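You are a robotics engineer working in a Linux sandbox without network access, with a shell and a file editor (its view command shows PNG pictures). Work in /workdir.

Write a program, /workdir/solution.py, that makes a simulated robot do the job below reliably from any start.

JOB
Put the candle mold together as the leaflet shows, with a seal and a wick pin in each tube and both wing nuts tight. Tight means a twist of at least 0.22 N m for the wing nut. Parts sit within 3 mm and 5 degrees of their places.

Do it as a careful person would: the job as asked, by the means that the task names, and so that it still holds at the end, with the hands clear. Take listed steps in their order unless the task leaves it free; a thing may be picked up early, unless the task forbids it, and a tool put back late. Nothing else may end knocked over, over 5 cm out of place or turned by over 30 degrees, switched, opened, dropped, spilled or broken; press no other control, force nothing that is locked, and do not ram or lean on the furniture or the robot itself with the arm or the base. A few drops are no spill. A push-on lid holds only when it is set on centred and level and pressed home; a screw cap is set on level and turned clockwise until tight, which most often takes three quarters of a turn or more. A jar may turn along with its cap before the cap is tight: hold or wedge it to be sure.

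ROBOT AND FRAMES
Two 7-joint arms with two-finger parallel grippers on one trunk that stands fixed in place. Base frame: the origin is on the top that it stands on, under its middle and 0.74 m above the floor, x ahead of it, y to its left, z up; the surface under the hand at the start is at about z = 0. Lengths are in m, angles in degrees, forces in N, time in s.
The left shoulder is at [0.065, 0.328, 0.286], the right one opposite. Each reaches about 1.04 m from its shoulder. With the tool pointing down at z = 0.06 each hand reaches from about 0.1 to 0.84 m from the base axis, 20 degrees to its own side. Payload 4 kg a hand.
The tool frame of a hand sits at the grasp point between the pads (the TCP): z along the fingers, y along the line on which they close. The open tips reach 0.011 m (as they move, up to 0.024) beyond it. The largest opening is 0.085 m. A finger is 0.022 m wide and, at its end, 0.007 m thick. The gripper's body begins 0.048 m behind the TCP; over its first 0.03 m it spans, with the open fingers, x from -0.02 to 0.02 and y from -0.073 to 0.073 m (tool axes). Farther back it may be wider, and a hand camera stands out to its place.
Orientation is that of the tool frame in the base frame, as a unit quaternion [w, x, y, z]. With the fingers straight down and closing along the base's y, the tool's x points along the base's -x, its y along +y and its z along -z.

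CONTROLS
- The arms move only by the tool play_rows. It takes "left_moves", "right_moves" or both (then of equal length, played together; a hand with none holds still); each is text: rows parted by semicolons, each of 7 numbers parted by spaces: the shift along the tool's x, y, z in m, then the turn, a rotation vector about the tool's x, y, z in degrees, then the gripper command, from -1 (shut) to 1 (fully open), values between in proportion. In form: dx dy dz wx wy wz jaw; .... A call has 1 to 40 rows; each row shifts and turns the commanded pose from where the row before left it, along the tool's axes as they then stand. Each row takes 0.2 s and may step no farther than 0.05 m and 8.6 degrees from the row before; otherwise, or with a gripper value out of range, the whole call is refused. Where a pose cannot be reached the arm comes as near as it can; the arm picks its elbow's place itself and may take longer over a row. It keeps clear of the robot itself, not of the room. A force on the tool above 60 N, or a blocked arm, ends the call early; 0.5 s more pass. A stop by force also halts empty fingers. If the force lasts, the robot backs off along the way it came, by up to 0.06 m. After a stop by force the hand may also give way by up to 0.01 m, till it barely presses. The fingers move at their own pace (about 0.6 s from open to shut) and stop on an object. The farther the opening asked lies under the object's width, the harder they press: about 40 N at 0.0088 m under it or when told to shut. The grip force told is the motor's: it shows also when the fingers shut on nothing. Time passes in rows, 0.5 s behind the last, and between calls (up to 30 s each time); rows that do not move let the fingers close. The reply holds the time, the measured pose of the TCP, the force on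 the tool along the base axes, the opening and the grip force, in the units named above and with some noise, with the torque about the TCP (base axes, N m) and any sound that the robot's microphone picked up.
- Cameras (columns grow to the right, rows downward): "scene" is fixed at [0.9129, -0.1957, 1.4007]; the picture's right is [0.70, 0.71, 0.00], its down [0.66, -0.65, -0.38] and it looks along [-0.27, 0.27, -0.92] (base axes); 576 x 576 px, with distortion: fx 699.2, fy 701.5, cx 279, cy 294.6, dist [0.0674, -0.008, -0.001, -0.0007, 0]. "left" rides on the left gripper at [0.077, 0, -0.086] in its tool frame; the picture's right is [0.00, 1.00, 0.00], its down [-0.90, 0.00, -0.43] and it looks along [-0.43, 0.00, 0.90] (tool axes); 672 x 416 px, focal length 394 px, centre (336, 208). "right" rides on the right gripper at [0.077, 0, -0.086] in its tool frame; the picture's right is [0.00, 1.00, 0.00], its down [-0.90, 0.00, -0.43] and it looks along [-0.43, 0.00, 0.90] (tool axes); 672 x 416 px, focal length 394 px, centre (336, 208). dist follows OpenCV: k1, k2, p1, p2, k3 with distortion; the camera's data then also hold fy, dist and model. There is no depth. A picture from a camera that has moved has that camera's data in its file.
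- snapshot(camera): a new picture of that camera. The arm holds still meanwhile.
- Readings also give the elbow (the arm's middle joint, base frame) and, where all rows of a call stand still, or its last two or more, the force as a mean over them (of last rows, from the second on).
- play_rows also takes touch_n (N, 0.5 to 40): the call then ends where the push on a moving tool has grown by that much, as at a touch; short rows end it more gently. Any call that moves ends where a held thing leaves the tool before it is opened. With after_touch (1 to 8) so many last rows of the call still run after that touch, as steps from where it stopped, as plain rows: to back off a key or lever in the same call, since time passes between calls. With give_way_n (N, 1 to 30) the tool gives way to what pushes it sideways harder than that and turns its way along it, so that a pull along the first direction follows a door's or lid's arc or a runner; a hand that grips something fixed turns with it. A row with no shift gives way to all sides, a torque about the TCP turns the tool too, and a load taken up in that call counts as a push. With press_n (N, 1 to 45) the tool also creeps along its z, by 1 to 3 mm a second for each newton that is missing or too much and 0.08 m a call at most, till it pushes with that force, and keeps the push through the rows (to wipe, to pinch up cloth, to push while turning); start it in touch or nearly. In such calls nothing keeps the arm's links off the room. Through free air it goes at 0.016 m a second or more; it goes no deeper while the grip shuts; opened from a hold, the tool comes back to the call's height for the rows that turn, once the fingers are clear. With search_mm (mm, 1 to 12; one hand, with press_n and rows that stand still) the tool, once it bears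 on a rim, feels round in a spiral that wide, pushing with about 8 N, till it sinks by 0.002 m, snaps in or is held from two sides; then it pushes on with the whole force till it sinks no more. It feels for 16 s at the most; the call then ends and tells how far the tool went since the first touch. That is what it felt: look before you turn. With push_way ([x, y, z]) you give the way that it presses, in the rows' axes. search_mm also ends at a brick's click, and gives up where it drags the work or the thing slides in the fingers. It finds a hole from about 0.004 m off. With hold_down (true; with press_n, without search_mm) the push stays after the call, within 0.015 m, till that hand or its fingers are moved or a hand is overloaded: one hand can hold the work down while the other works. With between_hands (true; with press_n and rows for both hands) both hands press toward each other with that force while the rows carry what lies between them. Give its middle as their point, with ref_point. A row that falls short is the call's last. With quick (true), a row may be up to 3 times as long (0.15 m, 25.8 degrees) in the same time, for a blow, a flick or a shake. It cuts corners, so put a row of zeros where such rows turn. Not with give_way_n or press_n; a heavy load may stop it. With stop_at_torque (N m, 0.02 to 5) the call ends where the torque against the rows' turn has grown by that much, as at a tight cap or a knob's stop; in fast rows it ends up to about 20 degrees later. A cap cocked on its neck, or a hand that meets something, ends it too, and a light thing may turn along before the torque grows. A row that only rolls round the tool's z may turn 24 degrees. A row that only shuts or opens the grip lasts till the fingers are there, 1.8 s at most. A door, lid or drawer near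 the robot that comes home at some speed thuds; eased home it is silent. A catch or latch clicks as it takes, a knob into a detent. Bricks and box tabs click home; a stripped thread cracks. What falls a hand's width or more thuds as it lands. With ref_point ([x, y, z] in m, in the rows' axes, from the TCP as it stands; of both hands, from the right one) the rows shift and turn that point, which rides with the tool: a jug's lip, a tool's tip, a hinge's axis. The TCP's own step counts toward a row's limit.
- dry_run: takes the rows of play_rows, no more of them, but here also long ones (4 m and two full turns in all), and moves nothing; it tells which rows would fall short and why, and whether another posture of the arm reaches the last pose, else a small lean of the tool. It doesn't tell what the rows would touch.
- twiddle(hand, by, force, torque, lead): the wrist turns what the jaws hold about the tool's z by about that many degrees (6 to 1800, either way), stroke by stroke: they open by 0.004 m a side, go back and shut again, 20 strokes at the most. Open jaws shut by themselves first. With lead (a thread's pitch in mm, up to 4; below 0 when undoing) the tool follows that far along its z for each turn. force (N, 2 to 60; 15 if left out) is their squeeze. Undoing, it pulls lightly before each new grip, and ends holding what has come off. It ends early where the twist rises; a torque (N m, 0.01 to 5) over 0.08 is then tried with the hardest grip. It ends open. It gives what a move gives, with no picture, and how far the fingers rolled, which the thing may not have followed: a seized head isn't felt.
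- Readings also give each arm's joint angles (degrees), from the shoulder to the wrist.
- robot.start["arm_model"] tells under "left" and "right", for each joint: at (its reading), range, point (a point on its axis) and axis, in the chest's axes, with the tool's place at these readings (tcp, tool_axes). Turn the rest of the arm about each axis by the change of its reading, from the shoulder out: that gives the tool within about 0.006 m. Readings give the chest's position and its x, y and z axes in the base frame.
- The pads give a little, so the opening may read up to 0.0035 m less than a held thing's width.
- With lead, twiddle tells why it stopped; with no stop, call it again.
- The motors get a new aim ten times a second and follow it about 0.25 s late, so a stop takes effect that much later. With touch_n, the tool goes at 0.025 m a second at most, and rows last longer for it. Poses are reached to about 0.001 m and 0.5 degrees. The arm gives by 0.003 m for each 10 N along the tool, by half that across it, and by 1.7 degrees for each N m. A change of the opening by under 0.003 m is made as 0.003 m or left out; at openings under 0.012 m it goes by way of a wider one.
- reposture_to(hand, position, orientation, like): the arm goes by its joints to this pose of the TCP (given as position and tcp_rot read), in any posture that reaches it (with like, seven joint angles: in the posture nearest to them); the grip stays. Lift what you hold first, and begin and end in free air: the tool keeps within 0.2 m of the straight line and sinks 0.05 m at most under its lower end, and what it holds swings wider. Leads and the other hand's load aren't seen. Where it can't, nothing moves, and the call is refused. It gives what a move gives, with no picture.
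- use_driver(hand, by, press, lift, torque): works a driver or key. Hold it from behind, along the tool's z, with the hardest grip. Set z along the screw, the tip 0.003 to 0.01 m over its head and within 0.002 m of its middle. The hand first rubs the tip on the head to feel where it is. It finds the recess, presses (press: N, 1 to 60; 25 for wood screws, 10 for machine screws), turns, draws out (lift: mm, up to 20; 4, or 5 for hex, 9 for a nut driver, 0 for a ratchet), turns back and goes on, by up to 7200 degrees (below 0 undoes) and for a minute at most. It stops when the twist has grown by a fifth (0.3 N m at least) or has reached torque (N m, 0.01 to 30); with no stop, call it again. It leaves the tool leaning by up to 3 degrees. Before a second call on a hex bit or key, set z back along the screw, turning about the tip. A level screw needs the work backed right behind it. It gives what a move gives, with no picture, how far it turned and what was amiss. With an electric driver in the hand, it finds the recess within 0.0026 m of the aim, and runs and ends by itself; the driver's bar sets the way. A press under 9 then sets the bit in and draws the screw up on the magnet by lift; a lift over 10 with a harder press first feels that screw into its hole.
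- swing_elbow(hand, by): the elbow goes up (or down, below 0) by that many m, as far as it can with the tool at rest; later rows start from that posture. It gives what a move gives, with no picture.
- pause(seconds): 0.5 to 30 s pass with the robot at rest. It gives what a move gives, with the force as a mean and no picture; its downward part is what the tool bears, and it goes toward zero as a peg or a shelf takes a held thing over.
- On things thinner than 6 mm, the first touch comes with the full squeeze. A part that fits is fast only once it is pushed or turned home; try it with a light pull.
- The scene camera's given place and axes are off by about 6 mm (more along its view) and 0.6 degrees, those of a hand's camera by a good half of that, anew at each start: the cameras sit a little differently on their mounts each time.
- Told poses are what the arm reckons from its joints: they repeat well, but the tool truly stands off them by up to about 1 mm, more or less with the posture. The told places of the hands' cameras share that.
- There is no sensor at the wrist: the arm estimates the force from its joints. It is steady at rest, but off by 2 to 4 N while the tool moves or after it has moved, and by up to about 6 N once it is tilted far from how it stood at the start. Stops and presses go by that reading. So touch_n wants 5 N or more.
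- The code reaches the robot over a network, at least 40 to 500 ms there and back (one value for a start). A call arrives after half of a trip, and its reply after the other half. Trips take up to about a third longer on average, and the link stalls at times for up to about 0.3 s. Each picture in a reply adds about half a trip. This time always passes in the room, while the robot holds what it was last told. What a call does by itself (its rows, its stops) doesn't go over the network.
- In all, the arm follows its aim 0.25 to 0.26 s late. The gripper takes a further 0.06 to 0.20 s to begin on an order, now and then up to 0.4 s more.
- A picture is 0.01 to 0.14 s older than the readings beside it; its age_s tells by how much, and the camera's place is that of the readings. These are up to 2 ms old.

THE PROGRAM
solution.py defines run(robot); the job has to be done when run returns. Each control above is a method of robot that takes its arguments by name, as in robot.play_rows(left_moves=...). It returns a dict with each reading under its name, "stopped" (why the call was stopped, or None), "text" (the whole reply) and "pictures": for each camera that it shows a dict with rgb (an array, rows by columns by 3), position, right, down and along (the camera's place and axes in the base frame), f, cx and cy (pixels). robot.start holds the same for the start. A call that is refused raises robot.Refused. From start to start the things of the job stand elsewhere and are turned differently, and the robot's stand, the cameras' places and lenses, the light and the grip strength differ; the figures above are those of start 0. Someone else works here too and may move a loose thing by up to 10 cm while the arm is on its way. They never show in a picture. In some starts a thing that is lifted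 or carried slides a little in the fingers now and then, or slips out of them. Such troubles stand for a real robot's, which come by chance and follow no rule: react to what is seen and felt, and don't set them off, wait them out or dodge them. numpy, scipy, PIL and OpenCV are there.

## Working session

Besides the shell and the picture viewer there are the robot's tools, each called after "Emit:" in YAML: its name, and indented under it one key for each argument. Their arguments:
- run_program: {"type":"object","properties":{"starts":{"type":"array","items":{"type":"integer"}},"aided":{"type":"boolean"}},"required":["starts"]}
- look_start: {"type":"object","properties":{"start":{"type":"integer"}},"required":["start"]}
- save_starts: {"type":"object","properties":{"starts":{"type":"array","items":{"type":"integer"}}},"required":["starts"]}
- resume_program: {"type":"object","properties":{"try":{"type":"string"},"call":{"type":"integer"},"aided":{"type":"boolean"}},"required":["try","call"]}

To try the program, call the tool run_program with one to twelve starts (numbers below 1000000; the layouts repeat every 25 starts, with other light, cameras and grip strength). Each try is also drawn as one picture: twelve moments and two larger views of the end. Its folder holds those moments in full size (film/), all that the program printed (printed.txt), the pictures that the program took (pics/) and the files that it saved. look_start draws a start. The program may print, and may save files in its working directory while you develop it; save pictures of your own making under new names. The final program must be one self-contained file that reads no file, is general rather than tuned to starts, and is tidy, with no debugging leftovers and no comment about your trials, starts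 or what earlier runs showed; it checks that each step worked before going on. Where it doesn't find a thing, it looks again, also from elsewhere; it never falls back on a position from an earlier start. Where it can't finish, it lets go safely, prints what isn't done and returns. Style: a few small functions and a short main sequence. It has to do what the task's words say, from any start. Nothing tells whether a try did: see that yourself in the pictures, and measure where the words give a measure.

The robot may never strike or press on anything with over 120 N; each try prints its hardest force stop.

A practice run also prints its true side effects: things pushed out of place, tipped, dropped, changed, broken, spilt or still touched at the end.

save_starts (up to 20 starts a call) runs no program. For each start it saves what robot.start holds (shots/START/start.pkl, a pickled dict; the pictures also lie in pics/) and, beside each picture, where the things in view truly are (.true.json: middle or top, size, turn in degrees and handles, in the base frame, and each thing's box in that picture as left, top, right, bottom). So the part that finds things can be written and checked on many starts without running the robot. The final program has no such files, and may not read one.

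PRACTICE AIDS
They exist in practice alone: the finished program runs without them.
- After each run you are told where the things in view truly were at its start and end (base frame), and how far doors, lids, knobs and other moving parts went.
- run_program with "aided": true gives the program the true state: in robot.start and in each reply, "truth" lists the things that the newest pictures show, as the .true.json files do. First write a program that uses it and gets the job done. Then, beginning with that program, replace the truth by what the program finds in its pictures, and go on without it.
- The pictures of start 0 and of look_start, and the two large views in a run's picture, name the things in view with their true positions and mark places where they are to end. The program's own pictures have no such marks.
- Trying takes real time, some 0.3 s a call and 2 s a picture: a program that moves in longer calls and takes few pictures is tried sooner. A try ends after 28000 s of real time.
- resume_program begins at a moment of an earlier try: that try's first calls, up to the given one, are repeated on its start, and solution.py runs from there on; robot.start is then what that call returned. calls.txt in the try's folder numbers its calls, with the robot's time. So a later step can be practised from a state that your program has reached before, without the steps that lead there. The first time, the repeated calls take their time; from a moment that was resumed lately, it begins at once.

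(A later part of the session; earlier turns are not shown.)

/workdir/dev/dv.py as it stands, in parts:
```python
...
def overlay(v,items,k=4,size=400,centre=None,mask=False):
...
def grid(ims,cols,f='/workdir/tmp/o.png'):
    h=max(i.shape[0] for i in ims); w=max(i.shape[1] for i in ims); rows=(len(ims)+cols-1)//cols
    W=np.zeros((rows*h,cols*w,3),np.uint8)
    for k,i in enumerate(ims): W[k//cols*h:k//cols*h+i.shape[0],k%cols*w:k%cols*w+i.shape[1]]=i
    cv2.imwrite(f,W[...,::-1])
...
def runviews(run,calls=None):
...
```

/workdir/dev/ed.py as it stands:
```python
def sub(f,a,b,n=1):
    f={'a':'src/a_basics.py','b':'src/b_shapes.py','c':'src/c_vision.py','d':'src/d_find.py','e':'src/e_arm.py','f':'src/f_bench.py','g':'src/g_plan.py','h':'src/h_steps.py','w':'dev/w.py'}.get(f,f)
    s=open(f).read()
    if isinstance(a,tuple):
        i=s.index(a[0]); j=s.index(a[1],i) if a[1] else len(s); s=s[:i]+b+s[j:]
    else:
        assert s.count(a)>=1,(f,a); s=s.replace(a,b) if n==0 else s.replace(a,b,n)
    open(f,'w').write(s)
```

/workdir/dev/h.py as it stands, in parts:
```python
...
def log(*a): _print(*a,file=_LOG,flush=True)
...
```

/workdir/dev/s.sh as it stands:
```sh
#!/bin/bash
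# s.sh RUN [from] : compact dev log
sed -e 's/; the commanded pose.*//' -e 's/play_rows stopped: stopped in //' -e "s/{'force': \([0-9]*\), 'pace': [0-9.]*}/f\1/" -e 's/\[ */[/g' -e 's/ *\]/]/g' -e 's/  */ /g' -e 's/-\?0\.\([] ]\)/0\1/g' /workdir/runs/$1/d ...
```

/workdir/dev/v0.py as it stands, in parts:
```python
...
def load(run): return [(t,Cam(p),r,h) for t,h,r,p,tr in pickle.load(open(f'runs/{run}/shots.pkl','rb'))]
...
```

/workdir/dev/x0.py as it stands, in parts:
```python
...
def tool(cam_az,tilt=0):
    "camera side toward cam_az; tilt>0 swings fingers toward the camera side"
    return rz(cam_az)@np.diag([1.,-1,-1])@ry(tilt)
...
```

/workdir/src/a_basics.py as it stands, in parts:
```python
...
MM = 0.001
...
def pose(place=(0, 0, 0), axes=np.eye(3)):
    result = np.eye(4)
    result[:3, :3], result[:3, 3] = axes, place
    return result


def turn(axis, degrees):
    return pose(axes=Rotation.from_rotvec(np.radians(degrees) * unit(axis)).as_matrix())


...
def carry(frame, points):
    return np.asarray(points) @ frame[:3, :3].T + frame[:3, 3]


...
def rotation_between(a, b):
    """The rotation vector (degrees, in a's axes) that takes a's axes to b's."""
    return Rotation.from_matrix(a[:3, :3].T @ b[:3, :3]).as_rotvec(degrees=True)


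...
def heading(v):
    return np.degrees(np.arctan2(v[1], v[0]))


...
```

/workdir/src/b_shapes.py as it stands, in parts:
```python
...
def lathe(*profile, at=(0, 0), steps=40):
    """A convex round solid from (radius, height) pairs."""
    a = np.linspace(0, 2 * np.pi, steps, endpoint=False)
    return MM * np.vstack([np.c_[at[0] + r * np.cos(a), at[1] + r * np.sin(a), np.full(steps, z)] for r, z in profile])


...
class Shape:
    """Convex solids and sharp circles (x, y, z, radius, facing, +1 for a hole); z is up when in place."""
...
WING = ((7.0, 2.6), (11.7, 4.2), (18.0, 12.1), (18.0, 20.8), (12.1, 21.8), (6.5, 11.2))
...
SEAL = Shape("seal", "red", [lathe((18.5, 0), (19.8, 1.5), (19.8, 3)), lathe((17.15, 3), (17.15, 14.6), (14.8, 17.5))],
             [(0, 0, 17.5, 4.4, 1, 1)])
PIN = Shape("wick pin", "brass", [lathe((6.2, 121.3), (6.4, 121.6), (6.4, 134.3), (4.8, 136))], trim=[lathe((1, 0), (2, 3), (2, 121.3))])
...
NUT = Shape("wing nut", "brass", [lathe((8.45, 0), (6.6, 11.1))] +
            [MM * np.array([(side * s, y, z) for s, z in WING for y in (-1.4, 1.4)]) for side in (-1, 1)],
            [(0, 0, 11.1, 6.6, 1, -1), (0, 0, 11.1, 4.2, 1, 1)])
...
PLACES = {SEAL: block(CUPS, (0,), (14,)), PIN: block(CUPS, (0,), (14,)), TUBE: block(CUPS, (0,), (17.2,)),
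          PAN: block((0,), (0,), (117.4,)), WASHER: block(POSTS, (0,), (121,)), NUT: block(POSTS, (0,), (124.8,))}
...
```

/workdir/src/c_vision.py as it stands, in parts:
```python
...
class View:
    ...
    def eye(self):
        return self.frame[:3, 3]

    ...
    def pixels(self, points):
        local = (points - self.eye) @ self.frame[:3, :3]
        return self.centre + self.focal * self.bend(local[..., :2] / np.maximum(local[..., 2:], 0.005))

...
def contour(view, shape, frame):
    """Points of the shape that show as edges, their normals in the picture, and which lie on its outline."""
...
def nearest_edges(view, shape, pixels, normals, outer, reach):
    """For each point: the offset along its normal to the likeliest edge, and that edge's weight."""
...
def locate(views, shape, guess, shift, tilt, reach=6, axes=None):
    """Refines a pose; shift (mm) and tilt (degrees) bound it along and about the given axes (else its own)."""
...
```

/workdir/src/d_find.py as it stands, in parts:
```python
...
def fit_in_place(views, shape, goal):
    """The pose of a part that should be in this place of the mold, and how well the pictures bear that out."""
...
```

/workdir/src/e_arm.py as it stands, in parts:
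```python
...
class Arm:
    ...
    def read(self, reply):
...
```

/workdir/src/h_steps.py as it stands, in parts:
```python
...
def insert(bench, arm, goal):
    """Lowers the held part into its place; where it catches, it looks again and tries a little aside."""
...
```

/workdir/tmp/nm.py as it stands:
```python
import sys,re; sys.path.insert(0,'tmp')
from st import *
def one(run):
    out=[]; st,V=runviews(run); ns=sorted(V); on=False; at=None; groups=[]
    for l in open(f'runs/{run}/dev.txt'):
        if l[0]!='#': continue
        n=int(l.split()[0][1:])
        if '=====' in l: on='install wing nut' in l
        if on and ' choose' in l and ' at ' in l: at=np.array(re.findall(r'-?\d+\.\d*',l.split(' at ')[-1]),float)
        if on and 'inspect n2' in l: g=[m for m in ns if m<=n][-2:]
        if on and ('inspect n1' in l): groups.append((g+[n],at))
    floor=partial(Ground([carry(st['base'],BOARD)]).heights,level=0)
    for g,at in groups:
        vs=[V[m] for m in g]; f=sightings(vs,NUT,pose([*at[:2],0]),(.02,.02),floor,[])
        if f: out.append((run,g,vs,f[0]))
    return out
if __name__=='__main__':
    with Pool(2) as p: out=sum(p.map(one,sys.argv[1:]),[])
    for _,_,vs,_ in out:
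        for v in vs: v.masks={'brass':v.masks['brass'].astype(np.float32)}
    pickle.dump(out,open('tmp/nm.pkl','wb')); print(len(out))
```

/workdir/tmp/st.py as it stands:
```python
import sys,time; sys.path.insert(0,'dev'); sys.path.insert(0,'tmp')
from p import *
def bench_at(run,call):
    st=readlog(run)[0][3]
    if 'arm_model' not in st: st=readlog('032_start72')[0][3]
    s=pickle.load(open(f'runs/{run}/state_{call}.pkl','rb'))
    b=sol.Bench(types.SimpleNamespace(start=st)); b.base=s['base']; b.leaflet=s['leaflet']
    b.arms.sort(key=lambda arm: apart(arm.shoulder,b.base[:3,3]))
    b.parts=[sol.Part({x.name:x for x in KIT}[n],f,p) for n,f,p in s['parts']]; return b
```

```bash
cd /workdir && dev/s.sh 032_start67 | awk '/===== 16/{p=1} p' | head -14 | cut -c1-170; sed -n '338,346p' runs/032_start67/calls.txt | cut -c1-250; grep -h "left the tool" runs/03*/dev.txt runs/02[4-8]*/dev.txt | grep -v TROUBLE | wc -l; for d in runs/03[12]* runs/02[4-8]*; do awk -v d=$d '/=====/{s=$0} /choose/{c=$0} /stopped: stopped in.*left the tool/ && !/TROUBLE/ && !/Trouble/{print d, $1, $7, substr(c,index(c,"choose")+7,75)}' $d/dev.txt; done
```

```text
#544 1049s ===== 16 install tube
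#544 1049s choose TROUBLE no loose part of this kind is in sight and within reach
#544 1049s install TROUBLE no loose part of this kind is in sight and within reach
#550 1055s back_off 
#554 1061s fit_in_place tube n2 0.19 d [0.4 -0.5 -0.2] err [43.1 38.5 0.4] tilt 0.6/180
#582 1094s recognise 14 views: seal 0 wick pin 0 tube 0 pan 1 washer 2 wing nut 2
#612 1154s recognise 28 views: seal 0 wick pin 0 tube 0 pan 1 washer 2 wing nut 2
#642 1211s recognise 42 views: seal 0 wick pin 0 tube 0 pan 1 washer 2 wing nut 2
#673 1268s recognise 56 views: seal 0 wick pin 0 tube 0 pan 1 washer 2 wing nut 2
#673 1268s look_again 0.81 d [0 0.2 0] r [0 0 0]
#673 1268s install TROUBLE no loose part of this kind is in sight and within reach
#679 1286s back_off 
#684 1299s fit_in_place tube n2 0.21 d [0.9 1.4 0.2] err [43.4 39.7 0.7] tilt 1.0/180
#712 1333s recognise 14 views: seal 0 wick pin 0 tube 0 pan 1 washer 2 wing nut 2
338 662.1 s play_rows
339 662.2 s snapshot
340 664.4 s play_rows
341 665.4 s play_rows
342 666.7 s play_rows
343 667.5 s play_rows
344 668.5 s play_rows
345 669.8 s play_rows
346 670.6 s play_rows
14
runs/031_start50 #407 5 s0/d12.5 tube direct l e5.1 (3.5/16 2.6/16) a15 lean 15>15 roll -6>30 at [0
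runs/031_start53 #410 5 s0/d6.5 pan direct l e6.9 (3.4/16 3.5/16) a0 lean 0>0 roll 73>69 at [0.556 
runs/031_start61 #138 4 s-4/d3.8 seal direct l e2.7 (3.2/16 2.9/16) a38 lean 38>38 roll 1>58 at [0.
runs/031_start61 #528 5 s0/d4.0 washer direct l e3.7 (2.0/16 1.7/16) a0 lean 0>0 roll 1>68 at [ 0.3
runs/032_start64 #538 4 s6/d1.3 wing nut DOWN29 l e3.0 (3.0/16 2.5/16) a85 lean 15>55 roll -120>87 
runs/032_start64 #593 4 s7/d1.3 wing nut DOWN29 l e3.1 (3.0/16 2.5/16) a83 lean 15>53 roll -117>61 
runs/032_start67 #342 4 s-4/d12.5 tube direct l e5.7 (3.8/16 2.9/16) a0 lean 0>0 roll 8>28 at [ 0.1
runs/026_start32 #511 3 s-0/d1.0 washer direct l e0.6 (1.6/16 1.5/16) a15 lean 15>15 roll 29>55 at 
runs/026_start32 #884 4 s0/d4.8 wing nut direct l e7.3 (3.8/16 3.5/16) a0 lean 2>0 roll -6>55 at [ 
runs/026_start33 #679 1 s7/d1.3 wing nut DOWN29 l e3.2 (3.1/16 2.6/16) a83 lean 15>53 roll 90>71 at
runs/026_start33 #846 4 s6/d1.3 wing nut DOWN36 l e2.3 (3.2/16 2.1/16) a91 lean 23>54 roll -50>66 a
runs/028_start1 #480 4 s4/d3.0 wick pin DOWN88 l e-3.3 (3.5/16 3.1/16) a90 lean 2>2 roll 56>-70 at
runs/028_start10 #167 1 s0/d3.8 seal direct l e7.3 (3.8/16 3.6/16) a0 lean 0>0 roll -6>51 at [ 0.16
runs/028_start21 #358 4 s0/d3.0 wick pin DOWN88 l e-2.0 (3.6/16 3.4/16) a90 lean 8>2 roll 21>59 at 
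```

```bash
cd /workdir && dev/s.sh 032_start67 | awk '/^#33[0-9]/{p=1} p' | head -22 | cut -c1-170; python - <<'E'
import sys; sys.path.insert(0,'dev')
import pickle
with open('runs/032_start67/log.pkl','rb') as f:
    while True:
        try: n,name,args,r=pickle.load(f)
        except Exception: break
        if 336<=n<=375 and isinstance(r,dict) and r.get('truth') and (r['pictures'] or n<345):
            tr=r['truth']; tr=tr['things'] if isinstance(tr,dict) else tr
            print(n,name,r.get('time_s'),list(r['pictures']),[(t['centre'],t['tilt']) for t in tr if t['name']=='mold tube' and t['centre'][0]<.3])
E
cat runs/032_start67/printed.txt | tail -5 | cut -c1-300; ls runs/032_start67/film
```

```text
#332 643s fit_in_place tube n1 0.83 d [1.6 -0.6 -0.7] err [1. -0.6 -0.2] tilt 0.6/0
#332 643s ===== 14 install tube
#332 643s choose s-4/d12.5 tube direct l e5.7 (3.7/16 2.9/16) a0 lean 0>0 roll 20>28 at [0.116 -0.174 0.05]
#336 653s inspect n2 [0.81, 0.81] 0.81 moved d [0.1 0.4 0] r [0 0 2.6] err [0 -0.2 0] tilt 0.0/0
#336 653s choose s-4/d12.5 tube direct l e5.7 (3.8/16 2.9/16) a0 lean 0>0 roll 8>28 at [0.116 -0.173 0.05]
#339 662s inspect n1 [0.65] 0.62 moved d [-0.3 -0.1 0] r [0 0 -0.3] err [-0.3 -0.2 0] tilt 0.0/0
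#341 665s grasp width 39.9 tool err d [0.2 -0.5 -0.1] r [0.3 0.4 0]
 #342 row 4 (left hand): the held thing left the tool
#342 667s install TROUBLE the left arm was stopped: stopped in row 4 (left hand): the held thing left the tool
#348 672s back_off 
#352 679s fit_in_place tube n2 0.22 d [1.3 1.4 -0.1] err [42.8 40.2 0.4] tilt 1.2/0
#380 714s recognise 14 views: seal 0 wick pin 0 tube 2 pan 1 washer 2 wing nut 2
#410 775s recognise 28 views: seal 0 wick pin 0 tube 2 pan 1 washer 2 wing nut 2
#440 834s recognise 42 views: seal 0 wick pin 0 tube 2 pan 1 washer 2 wing nut 2
#471 888s recognise 56 views: seal 0 wick pin 0 tube 2 pan 1 washer 2 wing nut 2
#471 888s look_again 0.78 d [0.4 -0.2 0] r [0 0 0.1]
#471 888s choose s-4/d12.5 tube direct l e4.3 (3.5/16 2.6/16) a15 lean 15>15 roll 2>28 at [0.792 0.439 0.05]
#476 918s inspect n2 [0.89, 0.9] 0.90 moved d [-0.5 0.4 0] r [0 0 -0.8] err [0.5 -0.2 0] tilt 0.0/0
#479 924s inspect n1 [0.83] 0.83 moved d [0 0.1 0] r [0 0 1.] err [0.4 -0.1 0] tilt 0.0/0
#481 928s grasp width 39.7 tool err d [-0.3 0.1 -0.3] r [-0.2 0.1 0.3]
#484 934s check_load [0.82, 0.88, 0.87] w 39.3 grip d [-0.7 -0.2 0.3] r [-0.1 -0.4 0] err [-0.2 -0.8 0.2] tilt 0.3/0
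#489 943s check_load [0.78, 0.78, 0.63] w 39.3 grip d [0 0 -0.1] r [0 -0.1 0] err [0.4 -0.5 0.5] tilt 0.2/0
336 snapshot None ['left'] [([0.116, -0.173, 0.05], 0)]
337 play_rows 658.5 [] [([0.116, -0.173, 0.05], 0)]
338 play_rows 662.1 [] [([0.116, -0.173, 0.05], 0)]
339 snapshot None ['left'] [([0.116, -0.173, 0.05], 0)]
340 play_rows 664.4 [] [([0.116, -0.173, 0.05], 0)]
341 play_rows 665.4 [] [([0.116, -0.173, 0.05], 0)]
342 play_rows 666.7 [] [([0.181, -0.21, 0.024], 86)]
343 play_rows 667.5 [] [([0.163, -0.36, 0.02], 90)]
344 play_rows 668.5 [] [([0.149, -0.475, 0.02], 90)]
350 snapshot None ['left'] []
352 snapshot None ['left'] []
354 snapshot None ['left'] []
356 snapshot None ['left'] []
358 snapshot None ['left'] []
360 snapshot None ['left'] []
362 snapshot None ['left'] []
364 snapshot None ['left'] []
366 snapshot None ['left'] []
368 snapshot None ['left'] []
370 snapshot None ['left'] []
372 snapshot None ['left'] []
374 snapshot None ['left'] []
  File "solution.py", line 1778, in limited
    if _G['troubles']>LIMIT: raise RuntimeError('too many troubles')
                             ^^^^^^^^^^^^^^^^^^^^^^^^^^^^^^^^^^^^^^^
RuntimeError: too many troubles

00_0s.png
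01_60s.png
02_99s.png
03_178s.png
04_293s.png
05_461s.png
06_640s.png
07_909s.png
08_1124s.png
09_1385s.png
10_1628s.png
11_1992s.png
```

```bash
cd /workdir && python - <<'E'
import pickle,numpy as np
for run,c,nm in [('031_start50',407,'mold tube'),('032_start67',342,'mold tube'),('031_start53',410,'pouring pan'),('031_start61',138,'rubber seal'),('028_start10',167,'rubber seal'),('031_start61',528,'fiber washer'),('032_start64',538,'wing nut'),('032_start64',593,'wing nut'),('026_start32',884,'wing nut')]:
  print(run,nm); p0=None
  with open(f'runs/{run}/log.pkl','rb') as f:
    while True:
        try: n,name,args,r=pickle.load(f)
        except Exception: break
        if c-2<=n<=c+1 and isinstance(r,dict) and 'left_position' in r:
            tr=r.get('truth') or []; tr=tr['things'] if isinstance(tr,dict) else tr
            P=np.array(r['left_position']); t=min([t for t in tr if t['name']==nm],key=lambda t:np.linalg.norm(P-t['centre']),default=None)
            print('  ',n,r.get('time_s'),P,r['left_gripper_width'],r['left_grasp_force'],t and (t['centre'],t['tilt']),[l for l in r['text'].split('\n') if 'sound' in l or 'heard' in l] if 'text' in r else '')
E
cat /tmp/bash_jobs.1000/33814aea3316/stdout
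```

```text
031_start50 mold tube
   405 834.3 [0.7394 0.5761 0.0969] 0.0392 32.8 ([0.742, 0.577, 0.05], 0) []
   406 835.9 [0.7391 0.5768 0.1371] 0.0392 33.1 ([0.742, 0.578, 0.09], 0) []
   407 837.6 [0.7395 0.5768 0.2759] 0.0 26.8 ([0.661, 0.637, 0.02], 90) []
   408 838.5 [0.7395 0.5768 0.276 ] 0.0 26.4 ([0.661, 0.637, 0.02], 90) []
032_start67 mold tube
   340 664.4 [ 0.1166 -0.1776  0.0974] 0.0565 0.0 ([0.116, -0.173, 0.05], 0) []
   341 665.4 [ 0.1169 -0.1776  0.0975] 0.0399 42.6 ([0.116, -0.173, 0.05], 0) []
   342 666.7 [ 0.1171 -0.1779  0.1379] 0.0 23.8 ([0.181, -0.21, 0.024], 86) []
   343 667.5 [ 0.1171 -0.178   0.1379] 0.0 24.0 ([0.163, -0.36, 0.02], 90) []
031_start53 pouring pan
   408 781.5 [0.5551 0.0801 0.0396] 0.0541 37.4 ([0.556, 0.081, 0.025], 0) []
   409 782.9 [0.5552 0.0802 0.0796] 0.0541 36.8 ([0.556, 0.081, 0.065], 0) []
   410 784.5 [0.5541 0.0826 0.2053] 0.0 28.7 ([0.556, 0.081, 0.025], 0) ['heard: thud']
   411 785.3 [0.5541 0.0826 0.2051] 0.0 28.9 ([0.556, 0.081, 0.025], 0) []
031_start61 rubber seal
   136 283.4 [0.9186 0.3181 0.0281] 0.0504 0.1 ([0.929, 0.318, 0.009], 0) []
   137 284.4 [0.9188 0.3183 0.0294] 0.0316 10.5 ([0.929, 0.318, 0.009], 0) []
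   138 285.9 [0.9187 0.3184 0.0689] 0.0316 0.1 ([0.929, 0.318, 0.009], 0) []
   139 286.7 [0.9187 0.3186 0.0688] 0.0316 0.1 ([0.929, 0.318, 0.009], 0) []
028_start10 rubber seal
   166 327.5 [ 0.162  -0.149   0.0385] 0.0505 0.0 ([0.163, -0.149, 0.018], 0) []
   167 329.6 [ 0.1621 -0.149   0.0386] 0.0324 5.6 ([0.162, -0.149, 0.018], 0) []
   168 330.4 [ 0.1621 -0.149   0.0386] 0.0324 5.0 ([0.162, -0.149, 0.018], 0) []
031_start61 fiber washer
   526 1029.6 [ 0.3439 -0.1402  0.0415] 0.0228 29.3 ([0.344, -0.141, 0.021], 1) []
   527 1031.0 [ 0.3442 -0.1408  0.0819] 0.0228 29.1 ([0.345, -0.141, 0.062], 1) []
   528 1032.4 [ 0.351  -0.1294  0.2044] 0.0 19.7 ([0.353, -0.135, 0.019], 128) ['heard: thud']
   529 1033.2 [ 0.3509 -0.1293  0.2047] 0.0 20.5 ([0.353, -0.135, 0.019], 128) []
032_start64 wing nut
   536 986.1 [ 0.3439 -0.2383  0.0337] 0.0365 25.9 ([0.349, -0.24, 0.016], 98) []
   537 987.5 [ 0.3444 -0.238   0.0726] 0.0359 25.8 ([0.35, -0.239, 0.055], 98) []
   538 988.7 [ 0.3443 -0.2374  0.2067] 0.0 18.7 ([0.324, -0.236, 0.016], 98) ['heard: thud']
   539 989.5 [ 0.3444 -0.2377  0.207 ] 0.0 18.1 ([0.324, -0.236, 0.016], 98) []
032_start64 wing nut
   591 1073.0 [ 0.3173 -0.2396  0.0331] 0.0365 24.8 ([0.324, -0.24, 0.017], 96) []
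   592 1074.4 [ 0.3188 -0.2359  0.0691] 0.0365 23.7 ([0.326, -0.236, 0.053], 95) []
   593 1075.7 [ 0.3175 -0.2361  0.1976] 0.0 20.9 ([0.292, -0.24, 0.014], 132) []
   594 1076.5 [ 0.3176 -0.2362  0.1976] 0.0 21.1 ([0.292, -0.24, 0.014], 132) []
026_start32 wing nut
   882 1719.9 [ 0.5009 -0.0446  0.0458] 0.0189 0.0 ([0.318, -0.008, 0.145], 0) []
   883 1721.1 [ 0.501  -0.0446  0.046 ] 0.0041 24.5 ([0.318, -0.008, 0.145], 0) []
   884 1722.7 [ 0.5013 -0.045   0.086 ] 0.0 22.8 ([0.318, -0.008, 0.145], 0) []
   885 1723.5 [ 0.5013 -0.0449  0.0858] 0.0 23.0 ([0.318, -0.008, 0.145], 0) []
```

```bash
cd /workdir && dev/s.sh 032_start66 | grep -B7 "to be seen" | grep -v "back_off" | head -60 | cut -c1-150; echo; dev/s.sh 032_start64 | awk '/===== 21/{p=1} /===== 22/{p=0} p' | cut -c1-150;  dev/s.sh 032_start66 | awk '/===== 15/{p=1} /===== 16/{p=0} p' | cut -c1-150
```

```text
#143 287s grasp width 33.6 tool err d [-0.3 -0.1 -0.2] r [-0.2 0 -0.2]
#146 292s check_load [0.81, 0.81, 0.8] w 33.6 grip d [0 0.4 -1.] r [0 -0.1 0] err [-0.8 0.2 0.3] tilt 0.4/0
#148 298s check_load [0.85, 0.85, 0.85] w 33.6 grip d [0.4 0.1 -0.5] r [0 -0.1 0] err [-0.3 0.2 1.3] tilt 0.2/0
#148 298s offset_of_mold [-1.2 0.6 0] 0.17
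#152 304s feel f6 above 4.2 xy [0.3 0] F [1.5 -0.6 -0.3] touch
#155 307s fit_in_place seal n1 0.40 d [-0.4 -0.5 2.] err [0.9 -0.9 0.9] tilt 0.1/1
#159 313s fit_in_place seal n2 0.69 d [1.4 0.4 2.4] err [1.6 0 1.2] tilt 7.0/1
#159 313s install TROUBLE the seal is not to be seen in its place
--
#483 935s feel f6 above 2.2 xy [-0.4 0] F [0.1 -0.9 2.7] 
#486 938s fit_in_place tube n1 0.79 d [0.2 0.8 -0.3] err [0.3 -0.5 0] tilt 0.6/0
#486 938s ===== 17 straighten wick pin
#491 956s fit_in_place wick pin n2 0.77 d [0 0 0] err [0.5 -0.4 0] tilt 3.6/4
#496 964s fit_in_place wick pin n1 0.63 d [0 0 0] err [0.7 -1.2 0.1] tilt 1.4/2
#496 964s ===== 18 straighten wick pin
#500 970s fit_in_place wick pin n2 0.41 d [0 0 0] err [0.1 -0.5 0] tilt 3.5/4
#500 970s straighten TROUBLE the wick pin is not to be seen in its place
--
#1159 2237s fit_in_place wing nut n2 0.66 d [0.1 0.5 1.6] err [68.5 268. 1.4] tilt 0.0/0
#1159 2237s ===== 30 straighten wick pin
#1163 2244s fit_in_place wick pin n2 0.51 d [0 0 0] err [0.1 -0.6 0] tilt 3.8/4
#1168 2252s fit_in_place wick pin n1 0.58 d [0 0 0] err [0.9 -1.2 0.1] tilt 2.1/2
#1174 2263s fit_in_place wick pin n1 0.50 d [0 0 0] err [0.8 -0.3 0.1] tilt 1.5/1
#1174 2263s ===== 31 straighten wick pin
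#1178 2269s fit_in_place wick pin n2 0.36 d [0 0 0] err [0.4 -0.5 0] tilt 3.6/4
#1178 2269s straighten TROUBLE the wick pin is not to be seen in its place
#1188 2281s fit_in_place wick pin n2 0.66 d [0 0 0] err [0.3 -0.1 0] tilt 4.0/4
#1193 2291s fit_in_place wick pin n1 0.50 d [0 0 0] err [0.9 -0.7 0.1] tilt 2.7/3
#1198 2301s fit_in_place wick pin n1 0.42 d [0 0 0] err [0.8 -0.2 0.1] tilt 2.8/3
#1202 2307s fit_in_place wick pin n2 0.50 d [0 0 0] err [0.8 -0.4 0.1] tilt 2.7/3
#1207 2315s fit_in_place wick pin n1 0.35 d [0 0 0] err [-1.7 -0.3 0.1] tilt 1.6/4
#1211 2320s fit_in_place wick pin n2 0.42 d [0 0 0] err [1.1 -0.2 0] tilt 3.1/4
#1211 2320s straighten TROUBLE the wick pin is not to be seen in its place

#429 812s ===== 21 install pan
#429 812s choose s0/d6.5 pan direct l e6.9 (3.4/16 3.4/16) a0 lean 0>0 roll 76>73 at [0.555 0.064 0.025]
#433 817s inspect n2 [0.82, 0.81] 0.84 moved d [0.6 -0.1 0] r [0 0 0.1] err [-1.9 0.8 -0.3] tilt 0.0/0
#437 829s inspect n1 [0.74] 0.84 moved d [0.5 -0.2 0] r [0 0 -0.1] err [-1.4 0.6 -0.3] tilt 0.0/0
#439 833s grasp width 54.0 tool err d [-0.2 -0.3 0.5] r [-0.1 0 0.2]
#442 836s check_load [0.74, 0.81, 0.8] w 54.0 grip d [-0.4 0.7 0] r [0.1 0.3 0.1] err [-1.4 -0.4 0.3] tilt 0.3/0
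#444 838s check_load [0.82, 0.83, 0.83] w 54.0 grip d [-0.4 0.1 0.5] r [0 0.3 -0.1] err [-1.5 -0.8 -0.5] tilt 0.6/0
#444 838s offset_of_mold [0 0 0] 0.83
#448 844s feel f6 above 10.7 xy [0.4 0.2] F [-3.1 -0.6 -1.6] touch
#451 847s check_load [0.57, 0.55, 0.85] w 54.0 grip d [-0.5 0 0.4] r [0 4.3 -0.3] err [-1.3 -1. -0.9] tilt 4.2/3
#451 847s offset_of_mold [0 0 0] 0.85
#454 852s feel f6 above 10.5 xy [0 0] F [-0.7 -0.4 1.7] touch
#457 855s check_load [0.7, 0.7, 0.84] w 54.0 grip d [-0.3 0 0.2] r [0 4.4 -0.1] err [-0.6 -0.9 -0.8] tilt 4.6/4
#457 855s offset_of_mold [0 0 0] 0.84
#461 860s feel f6 above 17.9 xy [-0.5 -1.1] F [-0.8 -1.2 -3.1] touch
#465 864s check_load [0.86, 0.85, 0.84] w 54.0 grip d [0 0 0] r [0.1 0.5 0] err [-1.4 -0.6 -1.] tilt 0.3/1
#465 864s offset_of_mold [0 0 0] 0.84
#469 870s feel f6 above 18.0 xy [0.7 0.5] F [-0.6 0.5 -3.5] touch
#473 873s check_load [0.85, 0.85, 0.85] w 54.0 grip d [0.1 0 -0.1] r [0 0.4 -0.1] err [-1.3 0.5 0.1] tilt 0.3/0
#473 873s offset_of_mold [0 0 0] 0.85
#477 880s feel f6 above 1.8 xy [-0.2 -0.4] F [-2.5 -0.1 -0.4] touch
#480 883s fit_in_place pan n1 0.81 d [1. -1.5 -0.7] err [-1.6 0.3 -1.] tilt 0.7/0
#423 827s ===== 15 install tube
#423 827s choose s0/d12.5 tube direct l e5.7 (3.6/16 2.6/16) a7 lean 8>7 roll 7>62 at [0.718 0.258 0.05]
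#427 835s inspect n2 [0.83, 0.83] 0.84 moved d [-0.5 -0.2 0] r [0 0 2.5] err [0.2 -0.9 0] tilt 0.0/0
#427 835s choose s0/d12.5 tube direct l e5.7 (3.7/16 2.6/16) a7 lean 8>7 roll -6>62 at [0.717 0.258 0.05]
#430 842s inspect n1 [0.58] 0.48 moved d [-0.5 0.3 0] r [0 0 -1.2] err [-0.3 -0.6 0] tilt 0.0/0
#433 846s grasp width 40.0 tool err d [-0.1 0 0.8] r [0.1 -0.2 0.1]
#436 852s check_load [0.53, 0.61, 0.6] w 40.0 grip d [-1.2 -0.5 1.2] r [-0.3 -0.2 -0.1] err [-0.5 -1. -2.] tilt 0.7/1
#441 860s check_load [0.55, 0.79, 0.55] w 40.0 grip d [0.5 -0.1 -2.4] r [-0.3 0.2 0] err [0.1 -0.8 0.4] tilt 0.5/0
#441 860s offset_of_mold [-0.1 -0.4 0] 0.82
#444 866s feel f6 above 12.8 xy [0 0] F [-0.9 -0.2 1.1] touch
#447 868s check_load [0.77, 0.77, 0.6] w 40.0 grip d [-0.5 -0.1 -0.1] r [0 0.4 0] err [0.7 -0.7 0] tilt 0.1/0
#447 868s offset_of_mold [0 -0.6 0] 0.80
#451 874s feel f6 above 14.5 xy [0.6 0] F [-2.1 -0.3 -0.9] touch
#454 877s check_load [0.73, 0.72, 0.54] w 40.0 grip d [0 -0.2 -0.5] r [-0.2 0.3 0] err [0.7 -0.4 0.6] tilt 0.4/1
#454 877s offset_of_mold [0 -0.3 0] 0.80
#458 885s feel f6 above 2.7 xy [-0.6 -0.1] F [0.2 -0.2 1.4] touch
#461 887s fit_in_place tube n1 0.80 d [1.3 0.3 -0.1] err [1. -0.2 0.2] tilt 0.9/0
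```

```bash
cd /workdir && cat > tmp/q.py <<'E'
import sys; sys.path.insert(0,'dev')
from dv import *
st,V=runviews('032_start66',[498,500,1176,1178,155,157,159,1207]); B=st['base']; ims=[]
for ns,sh,k in (((498,500),PIN,1),((1176,1178),PIN,1),((157,159),SEAL,3)):
    vs=[V[n] for n in ns]; F,s=fit_in_place(vs,sh,B@pose(PLACES[sh][k])); print(s)
    for v in vs:
        ims.append(overlay(v,[(sh,F)],k=5 if sh is PIN else 3,size=320))
        m=v.rgb.copy(); v.rgb=np.dstack([v.masks[sh.colour]*255.]*3); ims.append(overlay(v,[(sh,F)],k=5 if sh is PIN else 3,size=320)); v.rgb=m
grid(ims,4)
E
python tmp/q.py; cat /tmp/bash_jobs.1000/33814aea3316/stdout
```

```text
0.42321504168503454
0.3634509143788212
0.14861181800934806
```

View /workdir/tmp/o.png

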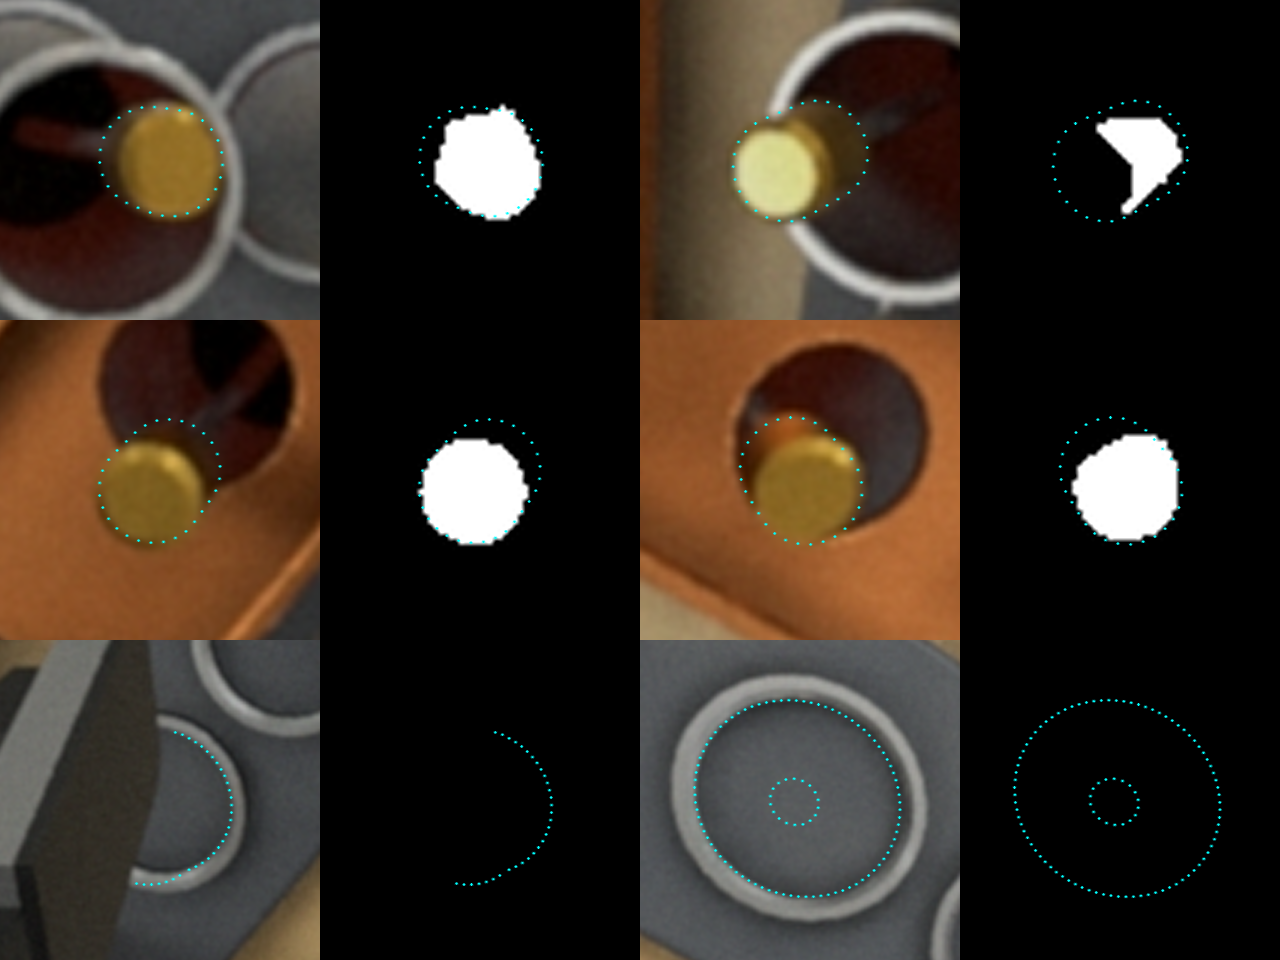

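```bash
cd /workdir && python - <<'E'
import glob,re,collections,numpy as np
H=collections.defaultdict(list)
for f in glob.glob('runs/0[23]*/dev.txt'):
    if int(f.split('/')[1][:3])<24: continue
    prev=''
    for l in open(f):
        m=re.search(r'fit_in_place (\D+) n(\d) ([\d.]+) d',l)
        if m: H[m[1],'stock' if 'back_off' in prev else 'n'+m[2]].append(float(m[3]))
        m=re.search(r'check_load \[([^\]]*)\] w ([\d.]+)',l)
        if m: H['load',{1:'nut',3:'pin',6:'washer',8:'seal',9:'seal',10:'tube',13:'pan',14:'pan'}.get(round(float(m[2])/4),m[2])].append(max(eval(m[1]+',')))
        prev=l
for k in sorted(H):
    a=np.sort(H[k]); print(k,len(a),(a.tolist() if k[1]=='stock' else (a[:8].tolist(),'median',float(np.median(a)))))
E
cat /tmp/bash_jobs.1000/33814aea3316/stdout; ps aux | grep "tmp/nm" | head
```

```text
('load', 'nut') 111 ([0.32, 0.33, 0.34, 0.34, 0.34, 0.35, 0.35, 0.35], 'median', 0.5)
('load', 'pan') 49 ([0.76, 0.78, 0.79, 0.79, 0.79, 0.8, 0.8, 0.8], 'median', 0.84)
('load', 'pin') 206 ([0.32, 0.36, 0.38, 0.42, 0.43, 0.45, 0.46, 0.47], 'median', 0.91)
('load', 'seal') 205 ([0.65, 0.68, 0.7, 0.72, 0.72, 0.73, 0.74, 0.74], 'median', 0.9)
('load', 'tube') 234 ([0.4, 0.48, 0.48, 0.55, 0.58, 0.59, 0.6, 0.6], 'median', 0.8)
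('load', 'washer') 122 ([0.36, 0.38, 0.45, 0.46, 0.46, 0.47, 0.47, 0.47], 'median', 0.665)
('pan', 'n1') 19 ([0.58, 0.79, 0.8, 0.8, 0.8, 0.8, 0.81, 0.81], 'median', 0.81)
('pan', 'n2') 1 ([0.1], 'median', 0.1)
('pan', 'stock') 1 [0.13]
('seal', 'n1') 192 ([0.31, 0.36, 0.4, 0.4, 0.42, 0.43, 0.44, 0.45], 'median', 0.8)
('seal', 'n2') 12 ([0.12, 0.48, 0.59, 0.6, 0.63, 0.64, 0.65, 0.66], 'median', 0.645)
('seal', 'stock') 23 [0.09, 0.1, 0.11, 0.11, 0.11, 0.12, 0.12, 0.12, 0.12, 0.12, 0.12, 0.13, 0.13, 0.13, 0.13, 0.13, 0.13, 0.13, 0.14, 0.14, 0.15, 0.18, 0.59]
('tube', 'n1') 95 ([0.15, 0.17, 0.19, 0.22, 0.23, 0.23, 0.29, 0.29], 'median', 0.79)
('tube', 'n2') 11 ([0.0, 0.0, 0.16, 0.17, 0.18, 0.19, 0.2, 0.21], 'median', 0.19)
('tube', 'stock') 29 [0.13, 0.15, 0.15, 0.16, 0.16, 0.17, 0.17, 0.17, 0.17, 0.18, 0.19, 0.19, 0.19, 0.19, 0.19, 0.2, 0.2, 0.21, 0.21, 0.21, 0.22, 0.22, 0.22, 0.22, 0.22, 0.22, 0.23, 0.23, 0.71]
('washer', 'n1') 37 ([0.47, 0.49, 0.5, 0.5, 0.55, 0.58, 0.58, 0.59], 'median', 0.64)
('washer', 'stock') 13 [0.03, 0.11, 0.11, 0.11, 0.11, 0.12, 0.13, 0.13, 0.14, 0.14, 0.15, 0.18, 0.18]
('wick pin', 'n1') 262 ([0.11, 0.14, 0.18, 0.35, 0.35, 0.37, 0.37, 0.38], 'median', 0.64)
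('wick pin', 'n2') 160 ([0.09, 0.09, 0.11, 0.36, 0.41, 0.42, 0.45, 0.47], 'median', 0.61)
('wick pin', 'stock') 13 [0.06, 0.06, 0.08, 0.09, 0.1, 0.1, 0.11, 0.11, 0.5, 0.52, 0.57, 0.57, 0.66]
('wing nut', 'n1') 32 ([0.44, 0.48, 0.48, 0.51, 0.52, 0.53, 0.56, 0.57], 'median', 0.64)
('wing nut', 'n2') 130 ([0.52, 0.52, 0.54, 0.54, 0.55, 0.58, 0.58, 0.58], 'median', 0.72)
('wing nut', 'stock') 29 [0.09, 0.09, 0.1, 0.1, 0.11, 0.11, 0.11, 0.11, 0.11, 0.11, 0.11, 0.11, 0.11, 0.12, 0.12, 0.12, 0.12, 0.12, 0.12, 0.12, 0.12, 0.12, 0.13, 0.13, 0.13, 0.14, 0.14, 0.58, 0.63]
agent     7476  0.0  0.0   4320  2648 ?        S    09:45   0:00 grep tmp/nm
```

```bash
cd /workdir && kill -- -$(cat /tmp/bash_jobs.1000/33814aea3316/pid); sleep 1; python - <<'E'
s=open('tmp/nm.py').read()
s=s.replace("st,V=runviews(run); ns=sorted(V);","ns=[int(l.split()[0]) for l in open(f'runs/{run}/calls.txt') if 'snapshot' in l];")
s=s.replace("    floor=partial","    st,V=runviews(run,sum((g for g,_ in groups),[]))\n    floor=partial")
s=s.replace("with Pool(2) as p: out=sum(p.map(one,sys.argv[1:]),[])","out=sum(map(one,sys.argv[1:]),[])")
open('tmp/nm.py','w').write(s)
E
export OMP_NUM_THREADS=1 OPENBLAS_NUM_THREADS=1; time python tmp/nm.py 032_start66 032_start59 032_start69 031_start50 031_start53 031_start56 028_start21; time timeout 400 python tmp/nm2.py
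```

```text
38
real	0m30.682s
user	0m29.854s
sys	0m0.652s
python3.13: can't open file '/workdir/tmp/nm2.py': [Errno 2] No such file or directory

real	0m0.015s
user	0m0.009s
sys	0m0.006s
```

```bash
cd /workdir && cat > tmp/nm2.py <<'E'
import sys,re; sys.path.insert(0,'tmp')
from st import *
D=pickle.load(open('tmp/nm.pkl','rb'))
def make(p):
    r0,r1,h,rh,t=p[:5]; W=p[5:].reshape(-1,2)
    return Shape('wing nut','brass',[lathe((r0,0),(r1,h))]+[MM*np.array([(side*s,y,z) for s,z in W for y in (-t,t)]) for side in (-1,1)],[(0,0,h,r1,1,-1),(0,0,h,rh,1,1)])
def score(p):
    sh=make(p); S=[]
    for _,_,vs,f in D:
        for v in vs:
            F,s=locate([v],sh,f,(.7,.7,.2),(.5,.5,1.5),3,np.eye(4))
            P,N,O=contour(v,sh,F)
            if len(P)>6:
                o,w=nearest_edges(v,sh,v.pixels(carry(F,P)),N,O,2.5); S.append((w*np.exp(-.5*(o/.7)**2)).mean())
    return np.mean(S)
p=np.array([8.45,6.6,11.1,4.2,1.4,*np.ravel(WING)]); best=score(p); print(best,flush=True)
with Pool(2) as P:
  for step in (.4,.4,.4,.2):
    for k in range(len(p)):
        c=[p+s*step*np.eye(len(p))[k]*(.5 if k==4 else 1) for s in (-1,1)]; s=P.map(score,c)
        if max(s)>best+.0005: best=max(s); p=c[int(np.argmax(s))]
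    print(round(best,3),p.round(2).tolist(),flush=True)
E
export OMP_NUM_THREADS=1 OPENBLAS_NUM_THREADS=1; time timeout 550 python tmp/nm2.py
```

```text
0.678008789778675
0.711 [8.45, 7.0, 11.1, 4.2, 1.6, 6.6, 2.6, 11.7, 4.2, 17.6, 12.1, 17.6, 20.8, 12.5, 21.8, 6.5, 11.2]
0.716 [8.45, 7.0, 11.1, 4.2, 1.8, 6.6, 2.6, 11.3, 4.2, 17.6, 12.1, 17.6, 20.8, 12.5, 21.8, 6.5, 11.2]
0.716 [8.45, 7.0, 11.1, 4.2, 1.8, 6.6, 2.6, 11.3, 4.2, 17.6, 12.1, 17.6, 20.8, 12.5, 21.8, 6.5, 11.2]
0.717 [8.25, 7.0, 11.1, 4.2, 1.8, 6.4, 2.6, 11.3, 4.2, 17.6, 12.1, 17.6, 20.8, 12.5, 21.8, 6.5, 11.2]
real	0m37.367s
user	1m12.442s
sys	0m0.324s
```

```bash
cd /workdir && PYTHONPATH=dev python - <<'E'
from ed import sub
sub('b','WING = ((7.0, 2.6), (11.7, 4.2), (18.0, 12.1), (18.0, 20.8), (12.1, 21.8), (6.5, 11.2))','WING = ((6.5, 2.6), (11.3, 4.2), (17.7, 12.1), (17.7, 20.8), (12.5, 21.8), (6.5, 11.2))')
sub('b','lathe((8.45, 0), (6.6, 11.1))','lathe((8.35, 0), (6.9, 11.1))')
sub('b','for y in (-1.4, 1.4)','for y in (-1.75, 1.75)')
sub('b','(0, 0, 11.1, 6.6, 1, -1)','(0, 0, 11.1, 6.9, 1, -1)')
E
cat > tmp/nl3.py <<'E'
import sys,re; sys.path.insert(0,'dev')
from dv import *
D=pickle.load(open('tmp/nl.pkl','rb'))
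for run,n,v,g,t in D[::2]:
    level=turn(Z,heading(v.tool[:3,1])+90); o='%s %d'%(run[-7:],n)
    for slip in [((1,.7,1),.3,5),((.1,.7,6),.3,22),((4,.7,4),(.3,8,.3),22)]:
        F,s=locate([v],NUT,g,*slip,level); o+=' | %.2f %s %3.0f'%(s,np.round((F-g)[:3,3]@v.tool[:3,:3]*1000,1),rotation_between(g,F)[1])
    print(o, t and np.round((t['centre']-carry(g,NUT.middle))@v.tool[:3,:3]*1000,1))
E
python tmp/nl3.py
```

```text
start64 668 | 0.26 [-0.4  0.3 -0.2]   0 | 0.25 [-0.   0.3 -0.9]   0 | 0.29 [ 2.2  0.2 -0.8]  -9 None
start64 728 | 0.34 [0.3 0.5 0.2]   0 | 0.36 [0.  0.5 0.5]   0 | 0.34 [0.2 0.4 0.5]  -4 None
start64 789 | 0.36 [0.3 0.3 0.2]   0 | 0.38 [-0.   0.3  0.6]   0 | 0.34 [0.3 0.3 0.5]  -4 None
start66 680 | 0.36 [-0.3  0.1  0.4]   0 | 0.31 [-0.   0.1 -0.2]   0 | 0.48 [0.7 0.1 0. ] -12 [ 0.5 -0.5  1.1]
start66 837 | 0.33 [-0.9  0.  -0.6]   0 | 0.29 [ 0.   0.  -2.4]   0 | 0.37 [-0.6 -0.1 -0.8]  -5 [-0.3 -0.8 -0.3]
start66 985 | 0.32 [ 0.5 -0.2 -0.3]   0 | 0.28 [ 0.  -0.2  0.7]   0 | 0.32 [ 1.3 -0.2 -1.7]   0 None
start59 574 | 0.40 [-0.3  0.1 -0.5]   0 | 0.40 [-0.   0.2 -0.9]   0 | 0.49 [ 1.1  0.1 -1.9] -10 [-0.7 -0.6 -0.7]
start59 694 | 0.46 [0.7 0.3 0.4]   0 | 0.48 [-0.   0.3  1.8]   0 | 0.60 [1.4 0.3 0.6] -11 [-1.  -0.6  1.7]
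start59 829 | 0.22 [-0.2  0.  -0.3]  -0 | 0.34 [ 0.   0.1 -1.2]   0 | 0.28 [ 1.6  0.2 -2.8]  -8 None
start69 571 | 0.14 [0.  0.2 0.1]  -0 | 0.15 [ 0.   0.2 -0.2]  -0 | 0.45 [ 2.3 -0.2 -1.3]  -9 [0.8 0.6 0.3]
start69 681 | 0.33 [ 0.5  0.3 -0. ]   0 | 0.32 [0.  0.3 0.5]   0 | 0.32 [ 1.2  0.  -0.7]  -7 [0.  0.5 0.9]
start69 828 | 0.62 [ 0.4  0.2 -0.4]   0 | 0.61 [-0.   0.2  0.3]   0 | 0.66 [ 0.7  0.2 -1.1]   1 None
start50 640 | 0.44 [-0.1  0.1 -0.1]   0 | 0.41 [-0.   0.1 -0.3]   0 | 0.44 [ 1.   0.3 -1.1]  -8 [ 0.1  0.4 -0.2]
start50 793 | 0.65 [ 0.7 -0.   0.1]   0 | 0.63 [ 0.  -0.1  1.5]   0 | 0.65 [ 0.9  0.  -0.3]   0 None
start53 553 | 0.51 [ 0.1  0.1 -0.4]   0 | 0.52 [ 0.   0.1 -0.3]   0 | 0.51 [ 1.5  0.2 -1.8]  -8 None
start53 748 | 0.20 [0.4 0.3 0.3]   0 | 0.64 [-0.   0.2  5.3]   0 | 0.58 [1.3 0.2 3.3]  -5 [-0.1  0.3  3.8]
start56 563 | 0.50 [ 0.1 -0.2 -0.4]  -0 | 0.53 [ 0.  -0.2 -0.3]   0 | 0.56 [ 0.8 -0.2 -0.9]  -4 None
start56 758 | 0.71 [-0.5 -0.  -0.2]   0 | 0.67 [-0. -0. -1.]   0 | 0.70 [-0.7 -0.1 -0.1]   1 [ 0.1  0.  -0.3]
start61 697 | 0.44 [ 0.1 -0.1 -0.1]   0 | 0.42 [ 0.  -0.1  0. ]   0 | 0.45 [ 1.6 -0.  -1.5] -10 [ 0.1  0.3 -0.1]
start61 802 | 0.39 [ 0.3 -0.1  0.6]   0 | 0.43 [-0.  -0.1  1.3]   0 | 0.40 [-0.3 -0.1  1.5]   2 [0.4 0.1 1.1]
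start61 957 | 0.57 [ 0.3 -0.3 -0.1]   0 | 0.53 [ 0.  -0.3  0.3]   0 | 0.54 [ 0.2 -0.3 -0.2]   1 None
start21 817 | 0.55 [ 0.5 -0.1 -0.2]   0 | 0.49 [ 0.  -0.1  0.9]   0 | 0.59 [ 1.1 -0.  -1.3]   1 [ 1.6 -0.2 -0.5]
start21 968 | 0.69 [-0.4 -0.  -0.6]   0 | 0.66 [ 0.   0.  -1.2]   0 | 0.65 [-0.1 -0.  -1.2]   1 None
start10 772 | 0.40 [ 0.2  0.2 -0.3]   0 | 0.37 [ 0.   0.2 -0.1]  -0 | 0.47 [ 1.3  0.1 -1.2]  -9 None
start10 920 | 0.65 [ 0.   0.1 -0.1]   0 | 0.64 [-0.   0.1 -0.1]   0 | 0.65 [ 0.8  0.1 -1.9]   1 [ 1.2 -0.1 -1. ]
start27 792 | 0.51 [ 0.1  0.2 -0.4]   0 | 0.54 [ 0.   0.2 -0.3]   0 | 0.43 [ 0.1  0.2 -0.6]   1 [-0.2  0.1  0.4]
start27 943 | 0.62 [ 0.4  0.4 -0.2]  -0 | 0.60 [0.  0.4 0.6]  -0 | 0.58 [ 0.7  0.4 -0.8]   1 None
start32 733 | 0.51 [-0.2  0.3 -0.6]   0 | 0.54 [ 0.   0.3 -1. ]   0 | 0.48 [-0.1  0.3 -1. ]   1 [-1.1 -0.1 -0.1]
start32 937 | 0.70 [ 0.1  0.1 -0.2]   0 | 0.71 [ 0.   0.3 -0. ]   0 | 0.72 [-0.   0.2 -0.3]   1 None
start33 733 | 0.28 [ 0.3  0.2 -0.1]   0 | 0.26 [0.  0.2 0.2]   0 | 0.26 [ 1.3  0.2 -1. ]  -8 None
start33 927 | 0.68 [-0.1  0.3 -0.3]   0 | 0.64 [-0.   0.3 -0.4]   0 | 0.65 [ 0.1  0.3 -0.8]   1 [-0.2 -0.2 -0.4]
start49 562 | 0.56 [ 0.2  0.1 -0.2]   0 | 0.55 [0. 0. 0.]   0 | 0.52 [ 0.1  0.1 -0.2]   1 None
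start49 832 | 0.69 [ 0.6  0.1 -0.1]   0 | 0.64 [0.  0.2 0.9]   0 | 0.63 [ 0.6  0.1 -0.3]   1 [0.6 0.4 0.2]
```

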